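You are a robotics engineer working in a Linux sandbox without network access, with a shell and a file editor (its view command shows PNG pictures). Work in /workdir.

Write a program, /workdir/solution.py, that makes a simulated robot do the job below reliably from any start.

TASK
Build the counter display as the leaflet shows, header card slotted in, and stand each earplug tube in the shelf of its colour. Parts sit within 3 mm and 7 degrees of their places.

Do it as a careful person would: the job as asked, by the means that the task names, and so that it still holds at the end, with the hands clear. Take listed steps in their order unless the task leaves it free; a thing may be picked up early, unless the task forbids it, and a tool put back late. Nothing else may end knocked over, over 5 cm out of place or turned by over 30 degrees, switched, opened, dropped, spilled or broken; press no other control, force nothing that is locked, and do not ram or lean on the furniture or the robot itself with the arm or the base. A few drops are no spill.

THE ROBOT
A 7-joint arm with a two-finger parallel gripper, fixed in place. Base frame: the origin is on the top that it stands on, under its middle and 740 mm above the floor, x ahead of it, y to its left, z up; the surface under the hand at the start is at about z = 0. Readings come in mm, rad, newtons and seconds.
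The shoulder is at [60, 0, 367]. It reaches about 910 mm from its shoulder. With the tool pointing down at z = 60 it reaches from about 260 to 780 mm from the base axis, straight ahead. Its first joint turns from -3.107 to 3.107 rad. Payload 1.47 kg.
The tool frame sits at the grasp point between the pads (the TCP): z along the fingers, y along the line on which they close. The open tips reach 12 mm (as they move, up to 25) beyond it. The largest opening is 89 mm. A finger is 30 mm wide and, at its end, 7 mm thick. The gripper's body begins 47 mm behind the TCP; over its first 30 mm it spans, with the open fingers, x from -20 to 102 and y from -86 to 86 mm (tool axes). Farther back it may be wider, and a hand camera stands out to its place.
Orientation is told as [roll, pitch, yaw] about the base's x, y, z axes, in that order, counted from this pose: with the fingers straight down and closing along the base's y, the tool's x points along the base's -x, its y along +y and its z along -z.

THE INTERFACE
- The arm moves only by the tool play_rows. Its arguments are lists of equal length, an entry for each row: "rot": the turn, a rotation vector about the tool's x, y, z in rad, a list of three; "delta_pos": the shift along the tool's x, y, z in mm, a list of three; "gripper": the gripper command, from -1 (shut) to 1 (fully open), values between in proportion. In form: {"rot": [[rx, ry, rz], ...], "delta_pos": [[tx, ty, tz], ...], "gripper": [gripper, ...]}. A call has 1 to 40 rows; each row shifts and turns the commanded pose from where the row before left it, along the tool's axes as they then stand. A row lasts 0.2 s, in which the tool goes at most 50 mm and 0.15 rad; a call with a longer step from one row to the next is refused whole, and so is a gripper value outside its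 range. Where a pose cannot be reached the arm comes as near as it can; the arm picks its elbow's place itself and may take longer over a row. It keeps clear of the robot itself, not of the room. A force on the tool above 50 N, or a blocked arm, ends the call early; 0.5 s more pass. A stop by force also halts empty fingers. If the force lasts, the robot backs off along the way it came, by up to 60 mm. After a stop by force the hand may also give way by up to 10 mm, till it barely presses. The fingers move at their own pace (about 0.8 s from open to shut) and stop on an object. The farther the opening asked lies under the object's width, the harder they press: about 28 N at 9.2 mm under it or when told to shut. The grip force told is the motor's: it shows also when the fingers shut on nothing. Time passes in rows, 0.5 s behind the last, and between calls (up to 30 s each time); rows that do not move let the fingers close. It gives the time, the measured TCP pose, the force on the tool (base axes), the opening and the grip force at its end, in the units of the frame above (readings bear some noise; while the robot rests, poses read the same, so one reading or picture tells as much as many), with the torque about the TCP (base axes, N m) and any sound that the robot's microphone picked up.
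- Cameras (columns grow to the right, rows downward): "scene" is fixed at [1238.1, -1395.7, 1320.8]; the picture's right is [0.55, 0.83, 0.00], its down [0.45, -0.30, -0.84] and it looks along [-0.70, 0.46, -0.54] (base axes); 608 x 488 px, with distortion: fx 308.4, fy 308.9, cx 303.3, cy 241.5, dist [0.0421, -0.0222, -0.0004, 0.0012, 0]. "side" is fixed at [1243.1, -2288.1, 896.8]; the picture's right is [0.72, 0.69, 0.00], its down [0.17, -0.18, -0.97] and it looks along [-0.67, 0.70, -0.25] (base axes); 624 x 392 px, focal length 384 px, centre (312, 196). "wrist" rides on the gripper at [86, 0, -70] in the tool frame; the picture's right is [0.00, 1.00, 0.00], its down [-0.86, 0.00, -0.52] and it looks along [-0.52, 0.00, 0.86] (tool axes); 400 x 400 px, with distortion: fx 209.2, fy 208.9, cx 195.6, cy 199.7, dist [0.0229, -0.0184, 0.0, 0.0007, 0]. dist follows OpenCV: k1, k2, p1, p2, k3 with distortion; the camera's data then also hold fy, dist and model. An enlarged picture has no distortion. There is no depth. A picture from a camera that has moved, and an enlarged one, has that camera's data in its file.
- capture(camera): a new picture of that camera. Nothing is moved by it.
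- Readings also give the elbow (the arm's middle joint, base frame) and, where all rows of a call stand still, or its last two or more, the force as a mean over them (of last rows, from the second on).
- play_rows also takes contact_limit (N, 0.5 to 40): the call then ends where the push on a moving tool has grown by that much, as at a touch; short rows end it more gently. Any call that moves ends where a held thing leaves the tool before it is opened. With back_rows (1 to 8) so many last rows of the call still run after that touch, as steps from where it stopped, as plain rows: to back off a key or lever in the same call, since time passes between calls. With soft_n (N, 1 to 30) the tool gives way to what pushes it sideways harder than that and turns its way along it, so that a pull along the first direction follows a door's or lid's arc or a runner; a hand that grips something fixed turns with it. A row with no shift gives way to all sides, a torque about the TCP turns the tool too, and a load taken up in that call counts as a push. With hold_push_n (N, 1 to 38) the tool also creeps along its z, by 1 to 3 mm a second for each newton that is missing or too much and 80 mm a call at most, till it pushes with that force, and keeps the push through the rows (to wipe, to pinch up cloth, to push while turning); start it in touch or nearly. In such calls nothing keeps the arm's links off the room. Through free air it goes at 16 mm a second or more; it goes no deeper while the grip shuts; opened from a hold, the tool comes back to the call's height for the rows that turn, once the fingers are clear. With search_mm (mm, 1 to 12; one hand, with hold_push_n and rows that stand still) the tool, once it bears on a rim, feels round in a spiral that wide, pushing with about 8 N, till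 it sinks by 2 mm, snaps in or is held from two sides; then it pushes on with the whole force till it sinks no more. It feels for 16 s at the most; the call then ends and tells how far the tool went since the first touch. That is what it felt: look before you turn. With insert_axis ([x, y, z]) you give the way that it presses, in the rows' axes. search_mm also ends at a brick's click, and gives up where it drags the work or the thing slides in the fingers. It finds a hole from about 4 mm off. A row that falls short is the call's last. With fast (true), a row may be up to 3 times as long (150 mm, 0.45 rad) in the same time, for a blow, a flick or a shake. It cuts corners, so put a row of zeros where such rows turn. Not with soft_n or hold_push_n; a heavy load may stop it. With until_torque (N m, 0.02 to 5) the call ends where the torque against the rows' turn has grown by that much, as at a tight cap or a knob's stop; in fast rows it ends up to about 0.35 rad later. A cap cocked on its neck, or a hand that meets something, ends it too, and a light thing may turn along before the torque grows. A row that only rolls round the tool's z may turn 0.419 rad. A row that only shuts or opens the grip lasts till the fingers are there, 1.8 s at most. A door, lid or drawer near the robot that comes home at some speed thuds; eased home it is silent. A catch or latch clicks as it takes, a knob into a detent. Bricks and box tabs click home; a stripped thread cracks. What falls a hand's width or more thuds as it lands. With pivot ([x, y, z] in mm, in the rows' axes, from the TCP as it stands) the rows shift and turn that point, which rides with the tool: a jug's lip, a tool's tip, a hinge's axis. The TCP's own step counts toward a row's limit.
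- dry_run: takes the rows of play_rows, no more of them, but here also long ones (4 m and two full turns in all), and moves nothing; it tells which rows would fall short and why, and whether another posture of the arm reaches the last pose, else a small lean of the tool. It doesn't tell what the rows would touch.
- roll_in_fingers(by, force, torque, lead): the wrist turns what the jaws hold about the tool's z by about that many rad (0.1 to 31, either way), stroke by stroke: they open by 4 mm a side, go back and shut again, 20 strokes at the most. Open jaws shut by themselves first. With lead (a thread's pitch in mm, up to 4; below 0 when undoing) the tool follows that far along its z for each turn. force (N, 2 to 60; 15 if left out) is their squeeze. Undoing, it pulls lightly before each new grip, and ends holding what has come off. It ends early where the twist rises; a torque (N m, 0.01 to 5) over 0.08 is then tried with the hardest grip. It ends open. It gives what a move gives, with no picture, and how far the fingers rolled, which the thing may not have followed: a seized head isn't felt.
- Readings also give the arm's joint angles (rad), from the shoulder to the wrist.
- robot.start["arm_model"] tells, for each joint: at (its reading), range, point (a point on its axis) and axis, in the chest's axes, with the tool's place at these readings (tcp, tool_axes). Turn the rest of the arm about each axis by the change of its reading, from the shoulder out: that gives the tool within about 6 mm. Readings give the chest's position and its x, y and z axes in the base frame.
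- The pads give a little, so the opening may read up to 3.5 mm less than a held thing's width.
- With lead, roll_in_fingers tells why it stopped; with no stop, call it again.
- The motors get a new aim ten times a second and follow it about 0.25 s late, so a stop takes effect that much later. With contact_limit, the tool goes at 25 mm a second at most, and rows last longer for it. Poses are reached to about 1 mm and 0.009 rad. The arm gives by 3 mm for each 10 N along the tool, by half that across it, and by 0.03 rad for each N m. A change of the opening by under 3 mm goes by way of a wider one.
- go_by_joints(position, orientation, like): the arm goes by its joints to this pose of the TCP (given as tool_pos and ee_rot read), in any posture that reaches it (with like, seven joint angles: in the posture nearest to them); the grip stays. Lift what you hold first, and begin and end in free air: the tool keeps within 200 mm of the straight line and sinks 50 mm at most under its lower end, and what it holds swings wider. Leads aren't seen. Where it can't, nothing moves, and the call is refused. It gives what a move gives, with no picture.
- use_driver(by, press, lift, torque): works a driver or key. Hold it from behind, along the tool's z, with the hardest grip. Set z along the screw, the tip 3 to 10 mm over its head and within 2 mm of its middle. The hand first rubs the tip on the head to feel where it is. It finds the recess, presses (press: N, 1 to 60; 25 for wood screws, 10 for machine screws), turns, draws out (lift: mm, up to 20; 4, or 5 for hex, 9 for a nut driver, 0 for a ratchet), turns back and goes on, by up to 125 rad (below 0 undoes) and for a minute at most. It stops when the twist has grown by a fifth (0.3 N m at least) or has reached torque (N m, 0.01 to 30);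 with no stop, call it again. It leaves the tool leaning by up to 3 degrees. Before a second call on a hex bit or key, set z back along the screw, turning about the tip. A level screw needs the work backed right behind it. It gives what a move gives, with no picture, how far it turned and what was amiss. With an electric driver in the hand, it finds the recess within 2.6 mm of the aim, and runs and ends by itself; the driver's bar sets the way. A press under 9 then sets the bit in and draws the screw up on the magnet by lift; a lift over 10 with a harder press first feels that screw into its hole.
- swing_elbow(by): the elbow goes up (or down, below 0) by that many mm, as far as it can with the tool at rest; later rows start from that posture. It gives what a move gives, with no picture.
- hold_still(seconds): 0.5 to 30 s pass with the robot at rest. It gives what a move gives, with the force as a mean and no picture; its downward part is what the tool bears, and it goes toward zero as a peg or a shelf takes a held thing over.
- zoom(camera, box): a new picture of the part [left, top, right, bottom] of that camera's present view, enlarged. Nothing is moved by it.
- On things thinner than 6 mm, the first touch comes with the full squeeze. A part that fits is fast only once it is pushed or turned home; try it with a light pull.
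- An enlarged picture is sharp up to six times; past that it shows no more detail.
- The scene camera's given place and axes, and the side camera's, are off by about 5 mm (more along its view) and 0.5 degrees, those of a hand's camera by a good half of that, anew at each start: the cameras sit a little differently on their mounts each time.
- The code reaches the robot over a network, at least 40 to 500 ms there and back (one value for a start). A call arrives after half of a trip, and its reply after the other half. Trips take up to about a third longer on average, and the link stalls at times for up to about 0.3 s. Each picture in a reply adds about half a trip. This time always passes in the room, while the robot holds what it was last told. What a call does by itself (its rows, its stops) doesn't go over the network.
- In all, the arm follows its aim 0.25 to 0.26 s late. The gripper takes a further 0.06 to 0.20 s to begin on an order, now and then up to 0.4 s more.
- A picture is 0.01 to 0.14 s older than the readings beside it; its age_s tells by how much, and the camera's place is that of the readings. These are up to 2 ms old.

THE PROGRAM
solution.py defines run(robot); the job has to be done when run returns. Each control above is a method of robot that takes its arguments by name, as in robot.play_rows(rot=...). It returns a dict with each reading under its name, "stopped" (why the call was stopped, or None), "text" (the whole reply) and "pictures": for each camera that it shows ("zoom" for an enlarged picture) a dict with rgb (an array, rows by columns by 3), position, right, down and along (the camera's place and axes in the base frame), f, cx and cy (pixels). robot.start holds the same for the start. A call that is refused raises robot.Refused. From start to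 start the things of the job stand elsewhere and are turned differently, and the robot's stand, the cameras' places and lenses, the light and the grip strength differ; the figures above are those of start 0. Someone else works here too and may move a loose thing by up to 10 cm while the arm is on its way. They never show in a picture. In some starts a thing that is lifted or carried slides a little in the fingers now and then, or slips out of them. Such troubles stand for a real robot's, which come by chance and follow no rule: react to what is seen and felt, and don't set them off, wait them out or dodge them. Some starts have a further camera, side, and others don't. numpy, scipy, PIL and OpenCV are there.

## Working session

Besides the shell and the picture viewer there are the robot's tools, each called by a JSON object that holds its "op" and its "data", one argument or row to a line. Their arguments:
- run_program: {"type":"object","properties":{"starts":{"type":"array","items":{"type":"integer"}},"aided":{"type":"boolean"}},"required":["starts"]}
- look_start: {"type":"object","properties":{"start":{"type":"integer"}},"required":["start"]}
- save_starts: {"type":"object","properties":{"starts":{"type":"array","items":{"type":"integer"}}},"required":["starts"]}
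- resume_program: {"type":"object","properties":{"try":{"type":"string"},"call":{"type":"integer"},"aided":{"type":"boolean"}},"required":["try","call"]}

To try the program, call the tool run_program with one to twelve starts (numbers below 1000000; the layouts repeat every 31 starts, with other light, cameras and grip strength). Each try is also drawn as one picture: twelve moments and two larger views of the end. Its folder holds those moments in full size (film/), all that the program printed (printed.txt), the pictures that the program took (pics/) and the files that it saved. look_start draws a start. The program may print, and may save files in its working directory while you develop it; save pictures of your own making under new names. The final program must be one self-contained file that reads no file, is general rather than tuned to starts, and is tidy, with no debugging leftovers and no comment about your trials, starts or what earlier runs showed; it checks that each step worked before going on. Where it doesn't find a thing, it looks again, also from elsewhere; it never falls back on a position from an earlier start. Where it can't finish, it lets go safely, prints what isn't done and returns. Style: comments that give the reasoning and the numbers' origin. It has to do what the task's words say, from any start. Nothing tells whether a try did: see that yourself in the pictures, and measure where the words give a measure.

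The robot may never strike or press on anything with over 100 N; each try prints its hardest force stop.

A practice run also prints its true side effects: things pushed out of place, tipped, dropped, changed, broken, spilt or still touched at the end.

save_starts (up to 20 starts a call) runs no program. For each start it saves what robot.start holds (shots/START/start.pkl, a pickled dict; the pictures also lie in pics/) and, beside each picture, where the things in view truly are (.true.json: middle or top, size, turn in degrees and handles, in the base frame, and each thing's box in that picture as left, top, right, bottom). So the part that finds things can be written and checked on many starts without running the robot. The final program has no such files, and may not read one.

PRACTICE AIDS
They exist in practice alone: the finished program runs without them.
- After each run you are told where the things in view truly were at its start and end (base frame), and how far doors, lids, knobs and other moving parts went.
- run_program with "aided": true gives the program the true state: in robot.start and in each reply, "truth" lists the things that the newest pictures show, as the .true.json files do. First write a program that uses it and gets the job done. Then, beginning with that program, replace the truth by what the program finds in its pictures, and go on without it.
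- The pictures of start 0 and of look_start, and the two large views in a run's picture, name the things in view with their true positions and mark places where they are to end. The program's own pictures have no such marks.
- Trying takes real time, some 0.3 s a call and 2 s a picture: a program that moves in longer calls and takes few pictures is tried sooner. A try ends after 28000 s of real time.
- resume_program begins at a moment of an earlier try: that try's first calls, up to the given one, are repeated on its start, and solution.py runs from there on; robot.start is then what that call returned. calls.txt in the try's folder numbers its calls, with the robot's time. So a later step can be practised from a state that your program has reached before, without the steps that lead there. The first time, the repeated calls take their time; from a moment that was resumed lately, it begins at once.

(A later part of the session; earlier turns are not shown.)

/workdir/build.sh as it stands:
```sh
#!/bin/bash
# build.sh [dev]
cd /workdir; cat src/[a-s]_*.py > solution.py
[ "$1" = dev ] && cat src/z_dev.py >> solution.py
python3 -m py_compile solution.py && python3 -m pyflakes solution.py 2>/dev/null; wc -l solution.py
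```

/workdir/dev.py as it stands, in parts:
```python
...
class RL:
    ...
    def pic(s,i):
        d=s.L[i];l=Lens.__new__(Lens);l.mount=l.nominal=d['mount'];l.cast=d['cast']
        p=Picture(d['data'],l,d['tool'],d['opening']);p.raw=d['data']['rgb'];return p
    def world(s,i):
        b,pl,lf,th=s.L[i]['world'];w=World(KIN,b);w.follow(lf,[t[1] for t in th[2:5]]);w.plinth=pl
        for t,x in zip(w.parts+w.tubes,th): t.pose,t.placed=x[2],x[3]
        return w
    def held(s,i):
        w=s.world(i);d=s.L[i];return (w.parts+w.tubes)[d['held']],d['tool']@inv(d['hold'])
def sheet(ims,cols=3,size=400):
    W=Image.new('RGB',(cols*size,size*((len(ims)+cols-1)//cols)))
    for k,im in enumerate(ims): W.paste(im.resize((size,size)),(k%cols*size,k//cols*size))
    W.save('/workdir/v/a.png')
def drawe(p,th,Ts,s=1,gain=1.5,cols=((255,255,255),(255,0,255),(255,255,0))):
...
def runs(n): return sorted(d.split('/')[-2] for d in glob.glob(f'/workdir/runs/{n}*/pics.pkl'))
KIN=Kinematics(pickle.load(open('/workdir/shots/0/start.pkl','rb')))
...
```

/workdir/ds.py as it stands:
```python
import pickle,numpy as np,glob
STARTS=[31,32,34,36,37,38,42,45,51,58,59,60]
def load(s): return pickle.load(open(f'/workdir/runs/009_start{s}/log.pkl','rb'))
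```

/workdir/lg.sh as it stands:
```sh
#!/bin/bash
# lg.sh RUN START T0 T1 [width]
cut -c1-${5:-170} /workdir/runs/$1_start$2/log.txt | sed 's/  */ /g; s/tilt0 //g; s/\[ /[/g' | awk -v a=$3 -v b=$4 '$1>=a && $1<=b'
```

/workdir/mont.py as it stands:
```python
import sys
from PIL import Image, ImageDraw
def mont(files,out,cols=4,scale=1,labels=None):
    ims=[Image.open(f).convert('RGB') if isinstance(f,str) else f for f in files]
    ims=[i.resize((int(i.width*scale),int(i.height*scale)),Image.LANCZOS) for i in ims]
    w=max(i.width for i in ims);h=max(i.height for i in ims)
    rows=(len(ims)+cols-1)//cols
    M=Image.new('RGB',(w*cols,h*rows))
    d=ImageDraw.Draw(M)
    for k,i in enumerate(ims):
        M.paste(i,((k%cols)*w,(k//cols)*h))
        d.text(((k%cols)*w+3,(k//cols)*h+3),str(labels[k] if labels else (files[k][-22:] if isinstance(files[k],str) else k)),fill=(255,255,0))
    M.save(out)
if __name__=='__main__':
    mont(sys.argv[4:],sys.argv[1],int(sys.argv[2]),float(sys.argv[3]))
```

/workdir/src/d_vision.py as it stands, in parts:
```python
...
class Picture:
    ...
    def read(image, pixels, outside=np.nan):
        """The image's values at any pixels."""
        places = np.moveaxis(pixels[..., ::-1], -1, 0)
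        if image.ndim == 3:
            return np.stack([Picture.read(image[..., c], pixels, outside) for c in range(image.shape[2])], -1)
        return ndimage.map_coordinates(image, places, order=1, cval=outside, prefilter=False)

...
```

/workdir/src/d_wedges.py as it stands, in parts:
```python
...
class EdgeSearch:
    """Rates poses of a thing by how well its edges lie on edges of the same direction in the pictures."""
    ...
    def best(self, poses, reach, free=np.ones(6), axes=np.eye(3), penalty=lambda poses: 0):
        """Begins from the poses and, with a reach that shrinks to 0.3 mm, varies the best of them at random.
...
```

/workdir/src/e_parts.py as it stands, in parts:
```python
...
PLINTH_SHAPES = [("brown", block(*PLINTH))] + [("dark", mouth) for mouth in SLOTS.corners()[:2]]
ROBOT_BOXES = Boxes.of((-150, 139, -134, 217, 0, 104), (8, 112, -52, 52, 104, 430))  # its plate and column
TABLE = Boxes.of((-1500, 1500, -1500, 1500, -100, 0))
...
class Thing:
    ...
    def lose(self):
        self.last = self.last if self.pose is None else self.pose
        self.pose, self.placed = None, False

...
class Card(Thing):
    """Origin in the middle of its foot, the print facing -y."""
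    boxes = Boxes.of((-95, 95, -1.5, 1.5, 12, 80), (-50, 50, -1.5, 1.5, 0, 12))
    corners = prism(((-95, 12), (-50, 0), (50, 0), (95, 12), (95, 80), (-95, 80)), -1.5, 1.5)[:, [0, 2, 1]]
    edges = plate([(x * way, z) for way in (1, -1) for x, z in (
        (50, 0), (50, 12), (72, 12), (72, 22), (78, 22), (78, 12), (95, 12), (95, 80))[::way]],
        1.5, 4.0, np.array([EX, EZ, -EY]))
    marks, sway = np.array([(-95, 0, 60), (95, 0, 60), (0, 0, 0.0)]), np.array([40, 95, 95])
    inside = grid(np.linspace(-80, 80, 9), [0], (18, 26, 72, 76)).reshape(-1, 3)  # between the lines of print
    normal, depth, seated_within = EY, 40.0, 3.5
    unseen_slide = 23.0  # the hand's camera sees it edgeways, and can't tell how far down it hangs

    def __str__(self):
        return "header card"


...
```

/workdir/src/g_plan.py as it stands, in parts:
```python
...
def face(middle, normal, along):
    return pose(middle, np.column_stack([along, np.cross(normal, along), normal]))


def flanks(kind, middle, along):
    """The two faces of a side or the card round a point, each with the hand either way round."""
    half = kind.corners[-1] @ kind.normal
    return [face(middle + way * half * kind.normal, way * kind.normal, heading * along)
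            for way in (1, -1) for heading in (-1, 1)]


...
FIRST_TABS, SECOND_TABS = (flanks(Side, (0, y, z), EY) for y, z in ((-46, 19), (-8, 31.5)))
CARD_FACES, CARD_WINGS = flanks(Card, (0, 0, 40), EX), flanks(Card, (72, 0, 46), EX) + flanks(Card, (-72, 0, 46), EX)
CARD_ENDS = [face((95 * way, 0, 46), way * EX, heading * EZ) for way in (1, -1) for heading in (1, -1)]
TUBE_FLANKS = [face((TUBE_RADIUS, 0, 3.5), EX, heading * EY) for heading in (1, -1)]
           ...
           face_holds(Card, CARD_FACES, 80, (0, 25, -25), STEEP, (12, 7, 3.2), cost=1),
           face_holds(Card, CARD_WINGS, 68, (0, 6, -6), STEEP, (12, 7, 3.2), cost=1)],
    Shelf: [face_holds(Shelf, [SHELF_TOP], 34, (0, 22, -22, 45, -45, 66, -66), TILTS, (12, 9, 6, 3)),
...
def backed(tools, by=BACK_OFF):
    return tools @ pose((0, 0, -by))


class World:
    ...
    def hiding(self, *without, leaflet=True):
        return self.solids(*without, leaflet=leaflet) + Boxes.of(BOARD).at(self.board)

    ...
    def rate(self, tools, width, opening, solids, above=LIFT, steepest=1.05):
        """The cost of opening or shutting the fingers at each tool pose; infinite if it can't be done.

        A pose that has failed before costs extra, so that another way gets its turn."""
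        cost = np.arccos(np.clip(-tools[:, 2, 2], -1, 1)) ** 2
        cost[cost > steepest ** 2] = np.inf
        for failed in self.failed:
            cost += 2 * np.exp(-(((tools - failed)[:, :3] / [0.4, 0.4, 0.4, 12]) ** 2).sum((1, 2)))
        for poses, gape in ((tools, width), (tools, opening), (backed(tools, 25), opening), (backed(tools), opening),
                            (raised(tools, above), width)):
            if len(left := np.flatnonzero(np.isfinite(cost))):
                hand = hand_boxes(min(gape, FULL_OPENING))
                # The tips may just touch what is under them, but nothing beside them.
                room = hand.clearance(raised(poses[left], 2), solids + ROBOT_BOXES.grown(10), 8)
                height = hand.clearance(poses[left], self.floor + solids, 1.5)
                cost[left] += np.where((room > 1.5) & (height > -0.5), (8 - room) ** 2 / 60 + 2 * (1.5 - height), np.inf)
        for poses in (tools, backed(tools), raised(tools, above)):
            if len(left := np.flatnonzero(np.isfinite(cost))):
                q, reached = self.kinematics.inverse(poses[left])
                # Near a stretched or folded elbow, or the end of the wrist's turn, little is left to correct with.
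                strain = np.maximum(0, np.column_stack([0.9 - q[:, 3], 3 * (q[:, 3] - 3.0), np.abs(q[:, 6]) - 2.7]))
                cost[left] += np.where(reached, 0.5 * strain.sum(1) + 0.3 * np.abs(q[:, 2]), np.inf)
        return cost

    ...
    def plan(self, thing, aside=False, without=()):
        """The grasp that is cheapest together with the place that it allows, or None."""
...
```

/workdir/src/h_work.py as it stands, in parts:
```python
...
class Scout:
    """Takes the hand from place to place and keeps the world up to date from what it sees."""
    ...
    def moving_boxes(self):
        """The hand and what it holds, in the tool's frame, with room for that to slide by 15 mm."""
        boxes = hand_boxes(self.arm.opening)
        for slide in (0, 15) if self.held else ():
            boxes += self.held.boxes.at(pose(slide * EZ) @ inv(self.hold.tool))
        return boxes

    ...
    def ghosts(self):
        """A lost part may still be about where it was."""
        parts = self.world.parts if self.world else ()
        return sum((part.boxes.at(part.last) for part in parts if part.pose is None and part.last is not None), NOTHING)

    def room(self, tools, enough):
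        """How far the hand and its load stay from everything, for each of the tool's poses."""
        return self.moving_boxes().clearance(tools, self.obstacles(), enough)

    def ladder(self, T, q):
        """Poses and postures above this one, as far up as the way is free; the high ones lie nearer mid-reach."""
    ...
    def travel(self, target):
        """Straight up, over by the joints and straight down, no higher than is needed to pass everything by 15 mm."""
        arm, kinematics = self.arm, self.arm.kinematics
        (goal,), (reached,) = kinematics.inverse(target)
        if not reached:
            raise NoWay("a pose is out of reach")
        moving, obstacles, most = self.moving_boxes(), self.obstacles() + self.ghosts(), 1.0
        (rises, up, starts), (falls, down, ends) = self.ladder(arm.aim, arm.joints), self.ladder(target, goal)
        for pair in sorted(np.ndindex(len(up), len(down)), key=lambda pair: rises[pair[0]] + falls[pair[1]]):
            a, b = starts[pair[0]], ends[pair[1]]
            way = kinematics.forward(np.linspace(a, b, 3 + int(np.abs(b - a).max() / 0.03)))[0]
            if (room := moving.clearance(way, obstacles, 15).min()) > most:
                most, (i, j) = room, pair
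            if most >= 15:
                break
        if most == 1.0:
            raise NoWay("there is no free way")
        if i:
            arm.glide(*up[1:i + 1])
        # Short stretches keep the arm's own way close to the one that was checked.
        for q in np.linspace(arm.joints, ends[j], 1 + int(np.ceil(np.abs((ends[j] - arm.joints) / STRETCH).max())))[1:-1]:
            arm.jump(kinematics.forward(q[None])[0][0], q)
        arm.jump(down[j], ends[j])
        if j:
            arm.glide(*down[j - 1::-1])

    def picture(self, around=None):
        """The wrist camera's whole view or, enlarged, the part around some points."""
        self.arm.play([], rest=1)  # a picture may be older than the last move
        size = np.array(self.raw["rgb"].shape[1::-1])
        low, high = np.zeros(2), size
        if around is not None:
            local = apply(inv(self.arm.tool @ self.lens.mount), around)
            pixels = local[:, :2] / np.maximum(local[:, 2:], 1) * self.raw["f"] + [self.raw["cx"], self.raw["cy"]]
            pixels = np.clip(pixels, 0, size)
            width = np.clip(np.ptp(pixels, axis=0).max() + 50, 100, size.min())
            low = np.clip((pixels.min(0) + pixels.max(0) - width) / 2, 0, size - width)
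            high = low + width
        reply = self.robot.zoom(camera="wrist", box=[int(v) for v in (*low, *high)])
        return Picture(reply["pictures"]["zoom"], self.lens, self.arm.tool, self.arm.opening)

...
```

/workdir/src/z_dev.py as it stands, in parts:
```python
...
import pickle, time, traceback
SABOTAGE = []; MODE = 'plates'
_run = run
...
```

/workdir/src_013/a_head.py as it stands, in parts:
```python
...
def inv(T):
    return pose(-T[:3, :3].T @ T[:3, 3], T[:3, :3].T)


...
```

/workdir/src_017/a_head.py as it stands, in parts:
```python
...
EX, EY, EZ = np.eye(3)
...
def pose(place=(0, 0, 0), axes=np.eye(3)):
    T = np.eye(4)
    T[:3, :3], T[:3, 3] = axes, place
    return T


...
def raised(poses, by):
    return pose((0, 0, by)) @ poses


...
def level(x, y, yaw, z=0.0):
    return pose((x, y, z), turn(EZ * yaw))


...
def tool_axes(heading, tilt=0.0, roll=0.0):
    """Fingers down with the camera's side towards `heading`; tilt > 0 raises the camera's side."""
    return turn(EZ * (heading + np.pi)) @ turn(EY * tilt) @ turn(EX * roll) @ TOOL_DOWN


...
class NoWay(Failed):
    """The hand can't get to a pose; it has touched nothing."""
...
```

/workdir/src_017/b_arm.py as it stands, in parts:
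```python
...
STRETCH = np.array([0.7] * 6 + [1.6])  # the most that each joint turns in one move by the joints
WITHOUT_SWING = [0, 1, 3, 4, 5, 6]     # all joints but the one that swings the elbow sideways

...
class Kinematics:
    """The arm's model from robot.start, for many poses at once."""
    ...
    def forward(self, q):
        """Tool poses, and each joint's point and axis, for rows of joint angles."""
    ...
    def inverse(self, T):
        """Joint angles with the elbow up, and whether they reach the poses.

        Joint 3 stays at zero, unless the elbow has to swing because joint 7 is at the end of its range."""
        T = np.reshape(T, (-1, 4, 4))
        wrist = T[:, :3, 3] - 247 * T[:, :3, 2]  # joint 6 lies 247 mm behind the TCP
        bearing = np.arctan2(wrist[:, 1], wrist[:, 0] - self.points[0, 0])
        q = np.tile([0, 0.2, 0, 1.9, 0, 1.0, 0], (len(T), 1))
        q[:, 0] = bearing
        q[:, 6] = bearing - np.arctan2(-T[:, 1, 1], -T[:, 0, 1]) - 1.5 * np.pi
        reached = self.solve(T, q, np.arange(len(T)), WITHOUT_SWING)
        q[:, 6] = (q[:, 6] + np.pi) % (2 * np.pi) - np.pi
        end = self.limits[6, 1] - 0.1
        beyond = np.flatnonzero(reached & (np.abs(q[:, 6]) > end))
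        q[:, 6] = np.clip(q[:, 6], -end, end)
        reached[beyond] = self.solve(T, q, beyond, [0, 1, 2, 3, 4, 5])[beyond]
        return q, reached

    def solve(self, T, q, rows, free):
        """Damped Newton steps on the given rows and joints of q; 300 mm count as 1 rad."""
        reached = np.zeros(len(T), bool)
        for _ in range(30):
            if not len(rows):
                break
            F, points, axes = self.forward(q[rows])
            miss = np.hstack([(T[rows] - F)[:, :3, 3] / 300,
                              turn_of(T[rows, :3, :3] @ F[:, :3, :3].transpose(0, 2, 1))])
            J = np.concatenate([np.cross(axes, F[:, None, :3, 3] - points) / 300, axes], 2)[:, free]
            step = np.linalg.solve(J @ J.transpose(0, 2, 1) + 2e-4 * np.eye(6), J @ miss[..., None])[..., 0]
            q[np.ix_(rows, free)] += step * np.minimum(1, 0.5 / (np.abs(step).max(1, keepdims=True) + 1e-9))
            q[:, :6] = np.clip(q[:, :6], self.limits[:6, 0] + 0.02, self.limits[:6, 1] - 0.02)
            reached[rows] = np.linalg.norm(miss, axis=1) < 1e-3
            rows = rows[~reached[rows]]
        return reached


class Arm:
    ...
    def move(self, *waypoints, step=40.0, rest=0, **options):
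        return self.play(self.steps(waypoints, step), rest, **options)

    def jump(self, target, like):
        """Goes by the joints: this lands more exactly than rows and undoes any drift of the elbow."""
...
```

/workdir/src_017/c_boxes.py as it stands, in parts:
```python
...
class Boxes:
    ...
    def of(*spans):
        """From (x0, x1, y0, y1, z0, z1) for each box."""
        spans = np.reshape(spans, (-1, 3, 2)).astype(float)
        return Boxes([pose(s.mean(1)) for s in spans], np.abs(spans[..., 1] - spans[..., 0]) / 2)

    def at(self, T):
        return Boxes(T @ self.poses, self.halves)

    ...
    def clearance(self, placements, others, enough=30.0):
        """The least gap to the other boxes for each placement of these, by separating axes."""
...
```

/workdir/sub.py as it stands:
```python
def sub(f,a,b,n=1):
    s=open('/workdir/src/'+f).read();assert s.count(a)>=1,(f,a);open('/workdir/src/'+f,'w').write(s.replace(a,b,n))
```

```bash
cd /workdir && ./lg.sh 018 72 1260 9999 190 | grep -v -e plausible -e LOCATE -e tube -e push -e PUT -e inhand| uniq -f1 | head -20; cat > t.py <<'E'
from dev import *
class FA:
    kinematics=KIN
def fake(w,tool,opening,held=None,hold=None):
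    s=Scout.__new__(Scout);s.world=w;s.held=held;s.hold=hold;s.arm=FA();s.arm.opening=opening;s.arm.aim=tool;s.arm.joints=KIN.inverse(tool)[0][0];return s
if __name__=='__main__':
  R=RL('018_start62');w=R.world(len(R.L)-1);th=w.sides[1];print([None if t.pose is None else (inv(w.board)@t.pose)[:3,3].round() for t in w.parts+w.tubes])
  g=w.plan(th);s=fake(w,g.frame@g.approach,5.5,th,g.hold)
  print(s.room([raised(s.arm.aim,h) for h in range(0,200,10)],20).round(1))
  for t in w.tubes+w.sides+[w.card]:
    if t.pose is not None and t is not th:
        c=s.moving_boxes().clearance([raised(s.arm.aim,h) for h in range(0,200,10)],t.boxes.at(t.pose),20)
        if c.min()<20: print(t,c.round(1))
E
python3 t.py; tail -5 runs/018_start62/calls.txt
```

```text
 1266 home 10.7 [-0.3 3.3 0.3]
 1272 !!!! Trying again: the hand can't get over the board.
 1486 !!!! Stopped: the hand can't get over the board.
 1486 cpu 742 calls 705 pics 144
[array([-124.,   -6.,   13.]), array([-249.,   -0.,   10.]), array([226.,  31.,  19.]), array([177., 138.,  19.]), array([226., -40.,  19.]), array([-210.,  112.,   11.]), array([ 322., -176.,   24.]), array([ -83., -165.,    9.]), array([ 367., -172.,   24.]), array([ 240., -168.,   24.]), array([ 132., -110.,   35.]), array([-284.,  -67.,   35.]), array([-216.,   69.,   35.]), array([-205.,  -16.,   20.]), array([359., -60.,  24.])]
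[-16.7 -14.1  -6.7  -0.9  -2.3  -3.7   0.8  10.7  19.6  20.   20.   20.   20.   20.   20.   20.   20.   20.   20.   20. ]
green tube [18.9 18.9 20.  20.  20.  20.  20.  20.  20.  20.  20.  20.  20.  20.  20.  20.  20.  20.  20.  20. ]
red tube [20.  20.  19.5 19.5 19.5 19.5 19.5 19.5 19.6 20.  20.  20.  20.  20.  20.  20.  20.  20.  20.  20. ]
red tube [12.  10.5  9.1  9.1 12.4 18.8 20.  20.  20.  20.  20.  20.  20.  20.  20.  20.  20.  20.  20.  20. ]
wood side [ 3.4  2.   0.5 -0.9 -2.3 -3.7  0.8 10.7 20.  20.  20.  20.  20.  20.  20.  20.  20.  20.  20.  20. ]
159 312.1 s go_by_joints
160 313.2 s go_by_joints
161 316.1 s play_rows
162 317.9 s play_rows
163 318.9 s play_rows
```

```bash
cd /workdir && cat src/[a-s]_*.py > solution.py && cat >> solution.py <<'E'
def run(robot):
    r=robot.start
    print({k:r[k] for k in ('tool_pos','ee_rot','opening','force','stopped','joint angles')}, r['text'][:300])
E
echo ok
```

```text
ok
```

{"op": "resume_program", "data": {
  "try": "018_start62",
  "call": 163
}}

```text
start 62: the program ran to its end; ended at 319 s after 0 calls; force stops 0; side effects: display side is still touched; picture: runs/019_start62/film.png
truly, at the start (base frame, mm): stepped side middle [220.0, 230.0, 76.0], turned 0.0 degrees; stepped side middle [300.0, 230.0, 76.0], turned 0.0 degrees; display shelf middle [695.0, 260.0, 19.0], turned 0.0 degrees; display shelf middle [647.0, 367.0, 19.0], turned 178.0 degrees; earplug tube middle [710.0, 62.0, 27.0], turned -4.0 degrees; earplug tube middle [601.0, 120.0, 38.0], turned 50.0 degrees; display shelf middle [695.0, 190.0, 19.0], turned 0.0 degrees; earplug tube middle [791.0, 54.0, 27.0], turned -124.0 degrees; earplug tube middle [387.0, 61.0, 9.0], turned 178.0 degrees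; earplug tube middle [837.0, 58.0, 27.0], turned 129.0 degrees; header card middle [260.0, 342.0, 51.0], turned 0.0 degrees
truly, at the end (base frame, mm): stepped side middle [212.0, 230.0, 78.0], turned 0.0 degrees; stepped side middle [284.0, 224.0, 32.0], turned 0.0 degrees; display shelf middle [695.0, 260.0, 19.0], turned 0.0 degrees; earplug tube middle [261.0, 214.0, 20.0], turned -88.0 degrees; earplug tube middle [254.0, 299.0, 38.0], turned -164.0 degrees; display shelf middle [647.0, 367.0, 19.0], turned 178.0 degrees; earplug tube middle [185.0, 163.0, 38.0], turned -79.0 degrees; display shelf middle [695.0, 190.0, 19.0], turned 0.0 degrees; earplug tube middle [837.0, 58.0, 27.0], turned 129.0 degrees; header card middle [260.0, 342.0, 51.0], turned 0.0 degrees; display board middle [470.0, 230.0, 12.0], turned 0.0 degrees; display plinth middle [470.0, 230.0, 19.0], turned 0.0 degrees; towel middle [14.0, 485.0, 20.0], its own corners [[35.0, 388.0, 26.0], [-39.0, 371.0, 3.0], [-36.0, 418.0, 14.0], [128.0, 512.0, 12.0]], 27% lying open; display leaflet middle [463.0, 503.0, 133.0], turned 0.0 degrees; earplug board middle [470.0, 330.0, -234.0], turned 180.0 degrees
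{'tool_pos': [210.0, 245.3, 91.0], 'ee_rot': [-0.139, 0.004, 1.574], 'opening': 5.2, 'force': [0.0, -0.5, -0.9], 'stopped': None, 'joint angles': [-0.866, -0.112, 1.948, 2.936, -0.216, 0.106, 2.869]} t: 318.9
tool_pos: [210.0, 245.3, 91.0]
ee_rot: [-0.139, 0.004, 1.574]
force: [0.0, -0.5, -0.9]
moment: [0.02, 0.05, -0.02]
opening: 5.2
finger_force: 22.7
joint angles: [-0.866, -0.112, 1.948, 2.936, -0.216, 0.106, 2.869]
elbow: [63.8, 68.8, 655.3]
out of reach, approached as far as the arm can: ro
```

```bash
cd /workdir && grep -h '!!!!' runs/01[568]*/log.txt | sed 's/.*!!!! //; s/red\|green\|blue/X/' | sort | uniq -c | sort -rn | head -24; cat > t2.py <<'E'
from t import *
R=RL('018_start72');w=R.world(len(R.L)-1);d=R.L[-1];th,T=R.held(len(R.L)-1)
B=inv(w.board);print((B@T)[:3,3],(B@d['tool'])[:3,3])
tool=backed(raised(d['tool'],106-T[2,3]));th.pose=raised(T,106-T[2,3]);th.lose()
s=fake(w,tool,89);h,rungs,q=s.ladder(tool,s.arm.joints);print(h,s.room(rungs,20),s.moving_boxes().clearance(rungs,s.ghosts()),s.arm.joints)
E
python3 t2.py; tail -14 runs/018_start72/calls.txt | tr '\n' ';'
```

```text
     22 Trying again: there is no free way.
     21 Trying again: sabotage.
     19 Trying again: a move by the joints was refused: it found no way there; nothing moved.
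     15 Trying again: it slipped out of the fingers.
     14 The display is built and filled.
     12 Trying again: there is no way to grasp the header card.
     12 Trying again: there is no way to grasp the X tube.
      7 Trying again: the hand can't get over the board.
      5 Not in place: header card, X tube, blue tube, blue tube, green tube, green tube, green tube, red tube, red tube, red tube
      4 Trying again: the fingers did not get hold of the X shelf.
      4 Stopped: there is no free way.
      3 While clearing the hand: there is no free way.
      3 Trying again: the fingers did not get hold of the wood side.
      3 Trying again: the X tube was not found.
      2 Trying again: the fingers did not get hold of the header card.
      2 Stopped: there is no way to grasp the header card.
      2 Stopped: there is no way to grasp the X tube.
      2 Stopped: a move by the joints was refused: it found no way there; nothing moved.
      2 Not in place: X tube
      2 Not in place: X shelf, header card, blue tube, blue tube, blue tube, green tube, green tube, green tube, red tube, red tube, red tube
      1 Trying again: the wood side was not found.
      1 Trying again: the wood side is no longer where it was seen.
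      1 Trying again: the side does not sit in its place.
      1 Trying again: the header card does not sit in its place.
[-169.72  111.87  199.28] [-210.06   94.57  185.27]
[ 0 25 55 90] [11.71 11.71 11.71 11.71] [30. 30. 30. 30.] [ 0.55 -0.15  0.    2.93  2.72  0.34  0.23]
692 1263.7 s play_rows;693 1265.4 s play_rows;694 1266.4 s play_rows;695 1268.2 s play_rows;696 1269.5 s play_rows;697 1270.3 s play_rows;698 1271.5 s play_rows;699 1302.6 s play_rows;700 1333.8 s play_rows;701 1365.0 s play_rows;702 1396.1 s play_rows;703 1427.3 s play_rows;704 1456.9 s play_rows;705 1485.7 s play_rows;
```

```bash
cd /workdir && cat > t2.py <<'E'
from sub import sub
sub('b_arm.py','''        reached = self.solve(T, q, np.arange(len(T)), WITHOUT_SWING)
''','''        self.solve(T, q, np.arange(len(T)), [0, 1, 3, 5, 6], 5)  # joint 5 comes in late, or it might go half round
        reached = self.solve(T, q, np.arange(len(T)), WITHOUT_SWING)
''')
sub('b_arm.py','''        return q, reached

    def solve(self, T, q, rows, free):''','''        return q, reached & (np.abs(q[:, 2]) < 1.0)

    def strain(self, q):
        """What postures cost in which little is left to correct with, or which the arm may refuse.

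        Such are a stretched, folded or swung elbow, the end of the wrist's turn, and a link near the mast."""
        joints = self.forward(q)[1][:, 1:, :2]
        mast = np.linalg.norm(np.linspace(joints[:, :-1], joints[:, 1:], 6) - MAST, axis=-1).min((0, 2))
        return np.maximum(0, [(0.9 - q[:, 3]) / 2, 1.5 * (q[:, 3] - 3.0), 1.5 * np.abs(q[:, 2]),
                              (np.abs(q[:, 6]) - 2.7) / 2, (140 - mast) / 10]).sum(0)

    def solve(self, T, q, rows, free, rounds=30):''')
sub('b_arm.py','for _ in range(30):','for _ in range(rounds):')
sub('b_arm.py','2e-4 * np.eye(6), J','2e-4 * np.eye(len(free)), J')
sub('b_arm.py','''WITHOUT_SWING = [0''','''MAST = (-107.0, 170.0)                 # a pole on the robot's plate
WITHOUT_SWING = [0''')
sub('g_plan.py','''                # Near a stretched or folded elbow, or the end of the wrist's turn, little is left to correct with.
                strain = np.maximum(0, np.column_stack([0.9 - q[:, 3], 3 * (q[:, 3] - 3.0), np.abs(q[:, 6]) - 2.7]))
                cost[left] += np.where(reached, 0.5 * strain.sum(1) + 0.3 * np.abs(q[:, 2]), np.inf)
''','''                cost[left] += np.where(reached, self.kinematics.strain(q), np.inf)
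''')
sub('e_parts.py','''ROBOT_BOXES = Boxes.of((-150, 139, -134, 217, 0, 104), (8, 112, -52, 52, 104, 430))  # its plate and column''',
'''ROBOT_BOXES = (Boxes.of((-150, 139, -134, 217, 0, 104), (8, 112, -52, 52, 104, 430))  # its plate, column and mast
               + Boxes.of((-30, 30, -30, 30, 104, 950)).at(level(*MAST, 0)))''')
sub('h_work.py','''        if most == 1.0:
            raise NoWay("there is no free way")
''','''        if most == 1.0:
            if arm.aim[2, 3] > 280:
                raise NoWay("there is no free way")
            self.rise()
            return self.travel(target)
''')
sub('h_work.py','''    def picture(self, around=None):''','''    def rise(self):
        """Out of an awkward posture: as far up as the arm gets, and then into an easy one above everything."""
        arm = self.arm
        arm.move(raised(arm.aim, 300 - arm.aim[2, 3]), step=5, contact_limit=10)
        bearing = np.arctan2(arm.aim[1, 3], arm.aim[0, 3])
        easy = level(0, 0, bearing) @ pose((450, 0, 350), tool_axes(0))
        arm.jump(easy, arm.kinematics.inverse(easy)[0][0])

    def picture(self, around=None):''')
E
python3 t2.py; cat > t4.py <<'E'
from dev import *
T=np.array([x['tool'] for run in runs('016')+runs('018') for x in RL(run).L]);t0=time.time();q,ok=KIN.inverse(T);print(time.time()-t0,len(T),ok.sum(),(np.abs(q[:,4])>1.6).sum(),(np.abs(q[:,2])>.3).sum(),np.sort(np.abs(q[:,2]))[-8:]);print(q[~ok])
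rng=np.random.default_rng(0);n=5000
T=np.array([level(0,0,rng.uniform(-1.5,2))@pose((rng.uniform(250,850),0,rng.uniform(20,200)),tool_axes(rng.uniform(0,6.3),rng.uniform(-1,1))) for _ in range(n)])
t0=time.time();q,ok=KIN.inverse(T);print(time.time()-t0,ok.sum(),(np.abs(q[ok,4])>1.7).sum())
exec(open('src_017/b_arm.py').read());K=Kinematics(pickle.load(open('/workdir/shots/0/start.pkl','rb')))
t0=time.time();q2,ok2=K.inverse(T);print(time.time()-t0,ok2.sum(),(np.abs(q2[ok2,4])>1.7).sum(),(ok2&~ok).sum());print(q2[ok2&~ok][:12])
E
python3 t4.py
```

```text
0.0776071548461914 2414 2411 29 2 [0.18 0.21 0.25 0.25 0.25 0.27 0.36 1.49]
[[ 0.06  1.57  0.    0.38 -2.34 -0.99  1.64]
 [-1.25 -0.12  1.49  3.11 -0.67 -0.72 -2.95]
 [ 0.25 -0.08  0.    3.14 -0.56 -0.62 -2.95]]
0.2733328342437744 3861 247
0.1937267780303955 3963 407 109
[[ 1.73  0.43  0.    2.63 -1.31  0.2  -0.42]
 [ 2.11 -0.25  0.    2.94 -2.39  0.35 -0.46]
 [-1.96  0.15  0.    2.74  1.69  0.78  0.34]
 [-0.56  0.64  0.04  2.81  2.68  1.24  2.95]
 [ 0.47  0.35  0.23  3.01  2.72  1.14  2.95]
 [-0.8   0.47  0.    2.41  1.27  0.12  1.42]
 [-0.01  0.37  0.    2.98 -2.9   0.94  0.08]
 [ 1.21  1.14  0.    1.22 -1.38  0.87 -0.98]
 [ 1.15  0.19  0.    2.88 -1.05  0.03  1.47]
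 [-0.66 -0.27  0.    3.    2.26  0.35  0.51]
 [ 1.08  1.2   0.    1.22 -1.28  0.99 -0.88]
 [ 1.98  1.01  0.    1.34  1.23  0.05  1.87]]
```

```bash
cd /workdir && cat > t2.py <<'E'
from sub import sub
old=open('src/b_arm.py').read();a=old.index('        self.solve(T, q, np.arange(len(T)), [0, 1, 3, 5, 6], 5)');b=old.index('        q[:, 6] = (q[:, 6] + np.pi)')
sub('b_arm.py',old[a:b],'''        reached = self.solve(T, q, np.arange(len(T)), WITHOUT_SWING)
        # Where joint 5 has gone half round, the wrist is better bent the other way.
        other = q * [1, 1, 1, 1, 1, -1, 1] - np.outer(np.sign(q[:, 4]), [0, 0, 0, 0, np.pi, 0, np.pi])
        better = self.solve(T, other, np.flatnonzero(np.abs(q[:, 4]) > 1.7), WITHOUT_SWING)
        better &= np.abs(other[:, 4]) < np.abs(q[:, 4])
        q[better], reached[better] = other[better], True
''')
sub('b_arm.py',', rounds=30):','):')
sub('b_arm.py','for _ in range(rounds):','for _ in range(30):')
sub('b_arm.py','2e-4 * np.eye(len(free)), J','2e-4 * np.eye(6), J')
sub('b_arm.py','''(np.abs(q[:, 6]) - 2.7) / 2, (140 - mast) / 10]''','''np.abs(q[:, 4]) - 1.5, (np.abs(q[:, 6]) - 2.7) / 2, (140 - mast) / 10]''')
sub('b_arm.py',"the end of the wrist's turn, and","a wrist turned far round, and")
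E
python3 t2.py; python3 t4.py;  ./lg.sh 018 71 0 9999 190 | awk '/PICK header/{f=1} f' | grep -v -e plausible -e LOCATE -e tube | uniq -f1 | head -24
```

```text
0.06107831001281738 2414 2413 4 1 [0.17 0.18 0.21 0.25 0.25 0.25 0.27 1.49]
[[-1.25 -0.12  1.49  3.11 -0.67 -0.72 -2.95]]
0.22997665405273438 3953 40
0.18258190155029297 3963 407 14
[[-0.2   0.58  0.    2.35 -1.87  0.89 -0.25]
 [ 0.94 -0.15 -1.29  2.71 -0.15  0.87 -2.95]
 [-0.67 -0.18  0.    2.76 -2.57  0.16 -0.46]
 [ 1.66  0.11 -1.    2.64  0.02  0.89  2.95]
 [ 0.54 -0.13  1.17  3.06  2.77  0.91 -2.95]
 [-0.26 -0.04  1.21  3.02 -1.12  0.85  2.95]
 [ 2.28 -0.1  -1.48  2.88 -0.15  0.58 -2.95]
 [-0.62  0.95  1.19  2.84 -1.91  1.76  2.95]
 [-2.62  0.12  1.28  2.68 -0.19  0.62 -2.95]
 [ 0.78  0.11 -1.06  2.52 -0.03  1.16  2.95]
 [ 1.28 -0.    0.    2.83 -2.16  0.07 -0.82]
 [-0.4   0.08  1.52  2.84 -0.13  0.51 -2.95]]
 808 PICK header card [-210.4 111.1 10.5] tilt1 yaw0 tool [-210.3 112.1 91. ] tilt1v yaw0 cost 0.0 open 16 call 412
 836 picked 2.7
 841 SABOTAGE
 841 !!!! Trying again: sabotage.
 902 close header card #92 0.35/1548 [-233.5 92.3 37.3] tilt63v yaw-1 [err [0.2 -0.8 -0.5] tilt 117/116]
 902 !!!! Trying again: there is no way to grasp the header card.
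 981 close header card #103 0.34/1551 [-233.4 92.7 38.3] tilt63v yaw-1 [err [0.1 -0.6 0.3] tilt 117/116]
 981 !!!! Trying again: there is no way to grasp the header card.
 1067 close header card #114 0.35/1560 [-233.9 92.3 38. ] tilt63v yaw-1 [err [0.1 -1. -0.1] tilt 117/116]
 1067 !!!! Trying again: there is no way to grasp the header card.
 1144 close header card #125 0.35/1529 [-233.1 92. 36. ] tilt65v yaw-0 [err [0.2 -0.6 -0.7] tilt 115/116]
 1164 !!!! Trying again: there is no way to grasp the header card.
 1240 close header card #139 0.34/1545 [-233.5 92.5 37.2] tilt64v yaw-1 [err [0.1 -0.7 -0.6] tilt 116/116]
 1240 !!!! Trying again: there is no way to grasp the header card.
 1324 close header card #150 0.36/1539 [-233.7 92.4 37.6] tilt63v yaw-1 [err [-0. -0.9 -0.6] tilt 117/116]
 1324 !!!! Trying again: there is no way to grasp the header card.
 1407 close header card #161 0.35/1531 [-233. 91.9 35.9] tilt65v yaw-0 [err [0.3 -0.7 -0.7] tilt 115/116]
 1427 !!!! Trying again: there is no way to grasp the header card.
 1508 close header card #175 0.35/1545 [-233.4 92.3 36.7] tilt64v yaw-1 [err [0.2 -0.7 -0.9] tilt 116/116]
 1508 !!!! Stopped: there is no way to grasp the header card.
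 1529 cpu 578 calls 787 pics 177
```

```bash
cd /workdir && awk '$2>1088 && $2<1099' runs/018_start72/calls.txt; for s in 64 65 70; do echo == $s; ./lg.sh 018 $s 0 9999 170 | awk '/PICK header/{f=1} f' | grep -v -e plausible -e LOCATE -e tube -e push| uniq -f1 | tail -n +4| head -24; done
```

```text
590 1088.5 s go_by_joints
591 1089.5 s play_rows
592 1089.5 s zoom
593 1090.7 s go_by_joints
594 1092.6 s play_rows
595 1094.2 s play_rows
596 1095.6 s play_rows
597 1096.9 s play_rows
598 1098.3 s play_rows
== 64
 539 !!!! Trying again: sabotage.
 605 close header card #67 0.40/1730 [-205.5 127.7 31.6] tilt88 yaw-11 [err [-0.1 0.3 -0. ] tilt 88/88]
 605 PICK header card [-205.5 127.7 31.6] tilt88 yaw-11 tool [-223.6 91. 45.6] tilt45v yaw-9 cost 11.4 open 89 call 349
 621 again #68 0.43/481 [-0.1 -0. 0. ] [err [-0.1 0.2 -0. ] tilt 88/88]
 627 picked 80.2
 627 PUT header card spot [-170. 112. 106.] tilt90 yaw-180 tool [-210. 101. 118.7] tilt36v yaw-90 
 634 inhand #69 0.50/361 used [-0.6 -0. 1. ] 1.2 op 80.2 [err [0.4 1.7 0.3] tilt 90/90]
 642 home 0.2 [0.5 -1.2 0.2]
 668 REFUSED go_by_joints it found no way ther [-1.07, -0.45, 0.02, 2.57, 0.52, 1.21, -2.08] [-1.15, -0.83, 0.0, 2.86, 0.46, 1.32, -2.1] [293. -209. 306.] [230. -
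 711 close header card #80 0.33/1072 [-169.8 121.7 105.9] tilt90 yaw-91 [err [0.6 -0.6 0. ] tilt 90/90]
 722 PICK header card [-169.8 121.7 105.9] tilt90 yaw-91 tool [-254.4 123. 119.9] tilt56v yaw-171 cost 1.8 open 16 call 423
 743 picked 2.8
 743 PUT header card final [0.2 55.9 94.1] yaw0 tool [-13.7 55.9 178.6] tilt34v yaw0 
 749 inhand #82 0.57/339 used [0. 0. 0.] 0.0 op 2.8 [err [209.7 -68.1 122.6] tilt 0/90]
 756 home -0.6 [-0.5 0. -0.6]
 769 sits header card True #84 0.49/375 0.6 [err [0.4 -0.5 0.1] tilt 0/0] plinth [0.3 -1. 0.1]
 769 cpu 225 calls 447 pics 85
== 65
 1164 !!!! Trying again: sabotage.
 1234 close header card #143 0.38/1754 [-206.5 107.7 33.4] tilt83v yaw-13 [err [-0.1 0.5 0.6] tilt 97/96]
 1234 PICK header card [-206.5 107.7 33.4] tilt83v yaw-13 tool [-199.5 63.4 43.7] tilt33v yaw162 cost 13.6 open 89 call 673
 1256 again #144 0.32/466 [-0.9 -0.6 0. ] [err [-1.2 -0.1 0.6] tilt 97/96]
 1263 picked 79.9
 1263 PUT header card spot [-170. 112. 106.] tilt90 yaw180 tool [-210. 96.2 89.4] tilt56v yaw90 
 1275 inhand #145 0.36/301 used [0. 0. 0.] 0.0 op 79.9 [err [-0.2 -0.6 0.8] tilt 90/90]
 1283 home 0.9 [0.9 2. 0.9]
 1357 close header card #156 0.36/1064 [-169.3 122.5 105.4] tilt90 yaw-90 [err [-0.8 -0.2 -0.5] tilt 90/90]
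 1357 PICK header card [-169.3 122.5 105.4] tilt90 yaw-90 tool [-254. 123.8 119.2] tilt56v yaw-171 cost 1.8 open 16 call 739
 1384 picked 2.9
 1384 PUT header card final [-0.2 57.2 94.1] yaw-0 tool [-13.8 57.3 180. ] tilt34v yaw-0 
 1390 inhand #156 0.36/1064 used [0. 0. 0.] 0.0 op 2.9 [err [207.9 -63.8 121.4] tilt 0/90]
 1398 home 0.2 [-1.3 0.2 0.2]
 1411 sits header card True #158 0.47/385 0.8 [err [-0.1 0.1 0.1] tilt 0/0] plinth [-0.8 0.1 0.1]
 1411 cpu 455 calls 764 pics 159
== 70
 691 !!!! Trying again: sabotage.
 714 REFUSED go_by_joints it found no way ther [-0.97, -0.45, -0.07, 2.58, 0.48, 1.18, -2.04] [-1.14, -0.82, 0.0, 2.86, 0.46, 1.31, -2.09] [294. -208. 305.] [231.
 758 close header card #86 0.38/1747 [-203.8 147.2 22.9] tilt89v yaw8 [err [0.3 0.2 -1.1] tilt 91/90]
 776 PICK header card [-203.8 147.2 22.9] tilt89v yaw8 tool [-210.3 105.4 37.7] tilt54v yaw7 cost 12.9 open 89 call 438
 797 again #90 0.42/485 [-0.1 0. 0. ] [err [0.6 0.2 -1.1] tilt 91/90]
 804 picked 79.9
 804 PUT header card spot [-170. 112. 106.] tilt90 yaw-180 tool [-210. 97.2 118.9] tilt36v yaw-90 
 814 inhand #91 0.49/364 used [0. 0. 0.] 0.0 op 79.9 [err [0.2 0.4 -0.8] tilt 90/90]
 824 home 9.6 [0.3 3.9 8.8]
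 828 PUT header card spot [-170. 112. 106.] tilt90 yaw-180 tool [-210. 97.2 118.9] tilt36v yaw-90 MISS1
 830 inhand #93 0.51/363 used [-0.5 0.2 2.2] 3.6 op 79.9 [err [0.1 1.1 -1.8] tilt 90/90]
 840 home 8.5 [-0.4 2.5 8. ]
 844 PUT header card spot [-170. 112. 106.] tilt90 yaw-180 tool [-210.4 96.1 119.6] tilt39v yaw-92 MISS2
 846 inhand #95 0.51/361 used [0.2 -0.2 0. ] 1.9 op 79.9 [err [0.5 0.9 -2. ] tilt 90/90]
 856 home 8.2 [0.2 3.6 7.4]
 860 PUT header card spot [-250. 40. 106.] tilt90 yaw-90 tool [-234.1 -0.7 119.2] tilt41v yaw-2 MISS3
 866 inhand #97 0.46/360 used [1.1 -0. -2.3] 3.5 op 79.9 [err [-0.2 0.4 -0.9] tilt 90/90]
 874 home -0.9 [-0.5 0.5 -0.9]
 893 REFUSED go_by_joints it found no way ther [-0.99, -0.19, -0.04, 2.41, 0.52, 1.11, -2.09] [-1.18, -0.73, 0.0, 2.79, 0.33, 1.45, -2.46] [325. -262. 283.] [197.
 893 REFUSED go_by_joints it found no way ther [-0.99, -0.19, -0.04, 2.41, 0.52, 1.11, -2.09] [-1.22, -0.88, 0.0, 2.88, 0.44, 1.38, -2.15] [325. -262. 283.] [211.
 893 REFUSED go_by_joints it found no way ther [-0.99, -0.19, -0.04, 2.41, 0.52, 1.11, -2.09] [-1.12, -0.77, 0.0, 2.84, 0.47, 1.28, -2.09] [325. -262. 283.] [239.
 934 close header card #108 0.35/1070 [-249.1 38.6 106. ] tilt90v yaw35 [err [0.4 0.1 0. ] tilt 90/90]
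 934 PICK header card [-249.1 38.6 106. ] tilt90v yaw35 tool [-238.1 -1.3 118.6] tilt36v yaw0 cost 13.1 open 89 call 532
 957 again #109 0.44/426 [-2.9 3.8 0. ] [err [3. 1.5 0. ] tilt 90/90]
```

{"op": "resume_program", "data": {
  "try": "018_start72",
  "call": 595
}}

```text
start 72: the program ran to its end; ended at 1094 s after 0 calls; force stops 0; side effects: display header is still touched; picture: runs/020_start72/film.png
truly, at the start (base frame, mm): stepped side middle [247.0, 148.0, 76.0], turned -45.0 degrees; stepped side middle [304.0, 92.0, 76.0], turned -45.0 degrees; display shelf middle [605.0, -166.0, 19.0], turned -45.0 degrees; earplug tube middle [503.0, -323.0, 27.0], turned -175.0 degrees; earplug tube middle [221.0, -116.0, 27.0], turned 154.0 degrees; display shelf middle [747.0, -151.0, 18.0], turned 98.0 degrees; earplug tube middle [439.0, -199.0, 38.0], turned 5.0 degrees; display shelf middle [555.0, -216.0, 19.0], turned -45.0 degrees; earplug tube middle [289.0, -69.0, 38.0], turned -69.0 degrees; earplug tube middle [260.0, -91.0, 27.0], turned -11.0 degrees; earplug tube middle [645.0, -352.0, 27.0], turned 174.0 degrees; header card middle [355.0, 199.0, 51.0], turned -45.0 degrees; display plinth middle [424.0, -28.0, 19.0], turned -45.0 degrees; display board middle [424.0, -28.0, 12.0], turned -45.0 degrees
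truly, at the end (base frame, mm): stepped side middle [241.0, 154.0, 76.0], turned -45.0 degrees; stepped side middle [334.0, 36.0, 30.0], turned 47.0 degrees; display shelf middle [390.0, -61.0, 35.0], turned 135.0 degrees; earplug tube middle [503.0, -323.0, 27.0], turned -175.0 degrees; earplug tube middle [198.0, 164.0, 38.0], turned -54.0 degrees; earplug tube middle [221.0, -116.0, 27.0], turned 154.0 degrees; display shelf middle [419.0, -34.0, 37.0], turned 135.0 degrees; earplug tube middle [255.0, 109.0, 38.0], turned -39.0 degrees; display shelf middle [445.0, -7.0, 38.0], turned -45.0 degrees; earplug tube middle [289.0, -68.0, 38.0], turned -69.0 degrees; earplug tube middle [260.0, -91.0, 27.0], turned -11.0 degrees; earplug tube middle [645.0, -352.0, 27.0], turned 174.0 degrees; header card middle [349.0, 201.0, 23.0], turned -55.0 degrees; display board middle [424.0, -28.0, 12.0], turned -45.0 degrees; display plinth middle [425.0, -28.0, 19.0], turned -45.0 degrees; display leaflet middle [615.0, 162.0, 133.0], turned -45.0 degrees
{'tool_pos': [294.9, 270.0, 39.5], 'ee_rot': [-0.016, 0.951, 2.155], 'opening': 70.1, 'force': [0.5, 0.5, -1.0], 'stopped': None, 'joint angles': [1.326, 0.742, -0.075, 2.112, -0.747, 1.114, 2.864]} t: 1094.3
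tool_pos: [294.9, 270.0, 39.5]
ee_rot: [-0.016, 0.951, 2.155]
force: [0.5, 0.5, -1.0]
mean force: [-0.15, 0.34, 0.03]
moment: [0.02, 0.03, 0.03]
opening: 70.1
finger_force: 28.1
joint angles: [1.326, 0.742, -0.075, 2.112, -0.747, 1.114, 2.864]
elbow: [121.0, 229.2, 550.6]
joints allow a tu
```

```bash
cd /workdir && cat > t2.py <<'E'
from sub import sub
sub('e_parts.py','Boxes.of((-95, 95, -1.5, 1.5, 12, 80), (-50, 50, -1.5, 1.5, 0, 12))','Boxes.of((-95, 95, -1.5, 1.5, 10, 80), (-50, 50, -1.5, 1.5, 0, 10))')
sub('e_parts.py','((-95, 12), (-50, 0), (50, 0), (95, 12), (95, 80), (-95, 80))','((-95, 10), (-50, 0), (50, 0), (95, 10), (95, 80), (-95, 80))')
sub('e_parts.py','(50, 0), (50, 12), (72, 12), (72, 22), (78, 22), (78, 12), (95, 12), (95, 80)','(50, 0), (50, 10), (72, 10), (72, 22), (78, 22), (78, 10), (95, 10), (95, 80)')
sub('g_plan.py','flanks(Card, (72, 0, 46), EX) + flanks(Card, (-72, 0, 46), EX)','flanks(Card, (72, 0, 45), EX) + flanks(Card, (-72, 0, 45), EX)')
sub('g_plan.py','CARD_WINGS, 68,','CARD_WINGS, 70,')
sub('g_plan.py','face((95 * way, 0, 46)','face((95 * way, 0, 45)')
E
python3 t2.py; cat > t4.py <<'E'
from dev import *
R=RL('018_start70');th=Card('navy')
ims=[]
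for i in (85,86):
    p=R.pic(i);w=R.world(87)
    f=EdgeSearch([R.pic(j) for j in (84,85,86)],th,w.hiding(w.card)).best(w.card.pose,3.0);print(f.share,f.score)
    ims.append(drawe(p,th,[f.pose],2).resize((800,800)))
sheet(ims,2,800)
E
python3 t4.py
```

```text
0.42337522277552386 608.633849237603
0.42337522277552386 608.633849237603
```

View /workdir/v/a.png

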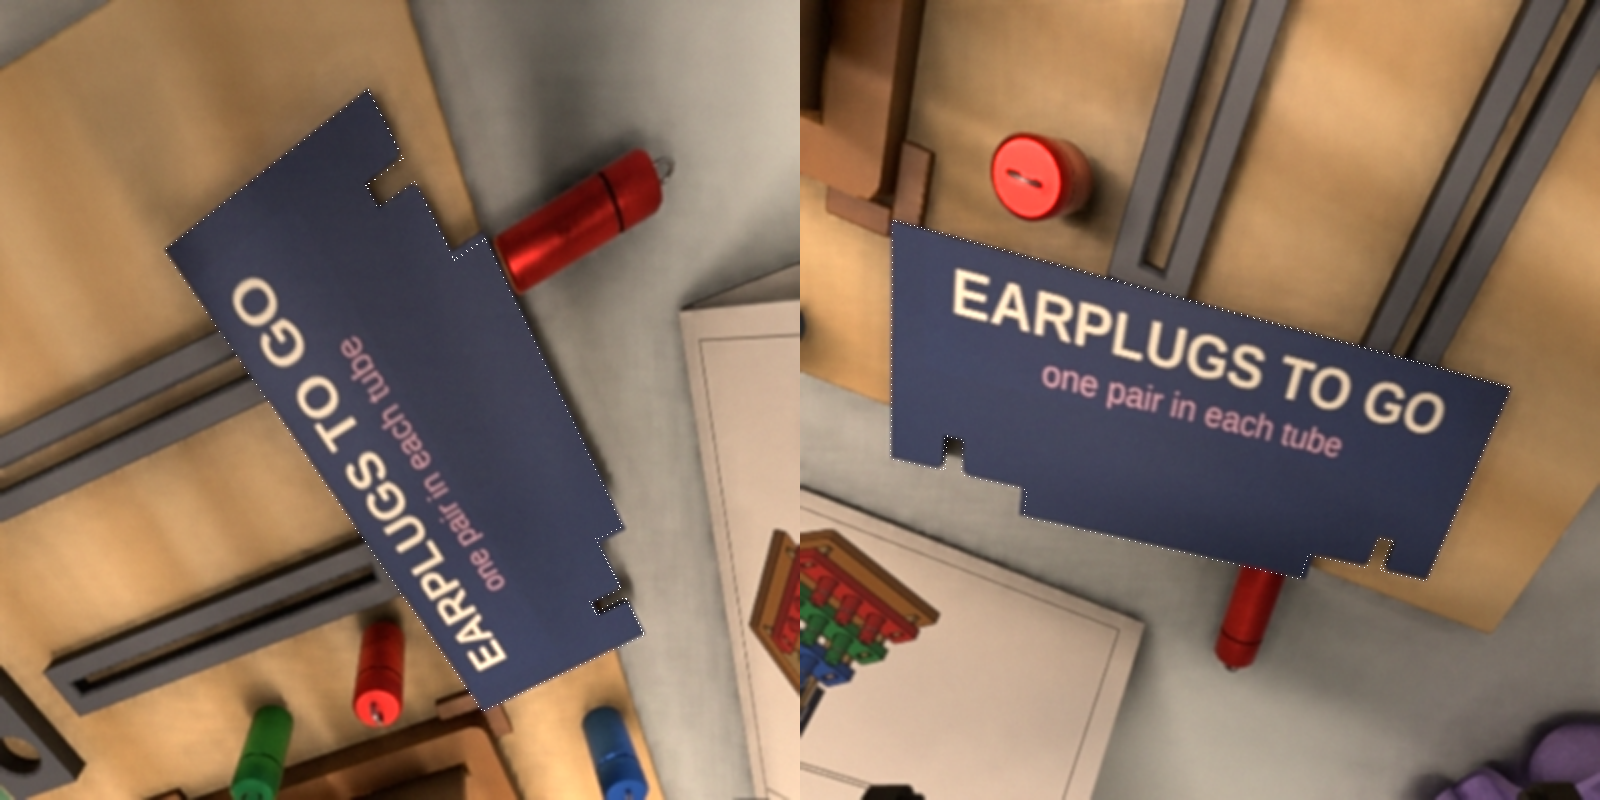

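```bash
cd /workdir && sed -i "s/MODE = 'plates'$/MODE = ''/" src/z_dev.py && grep -n "^SABOTAGE" src/z_dev.py && ./build.sh dev
```

```text
5:SABOTAGE = []; MODE = ''
2048 solution.py
```

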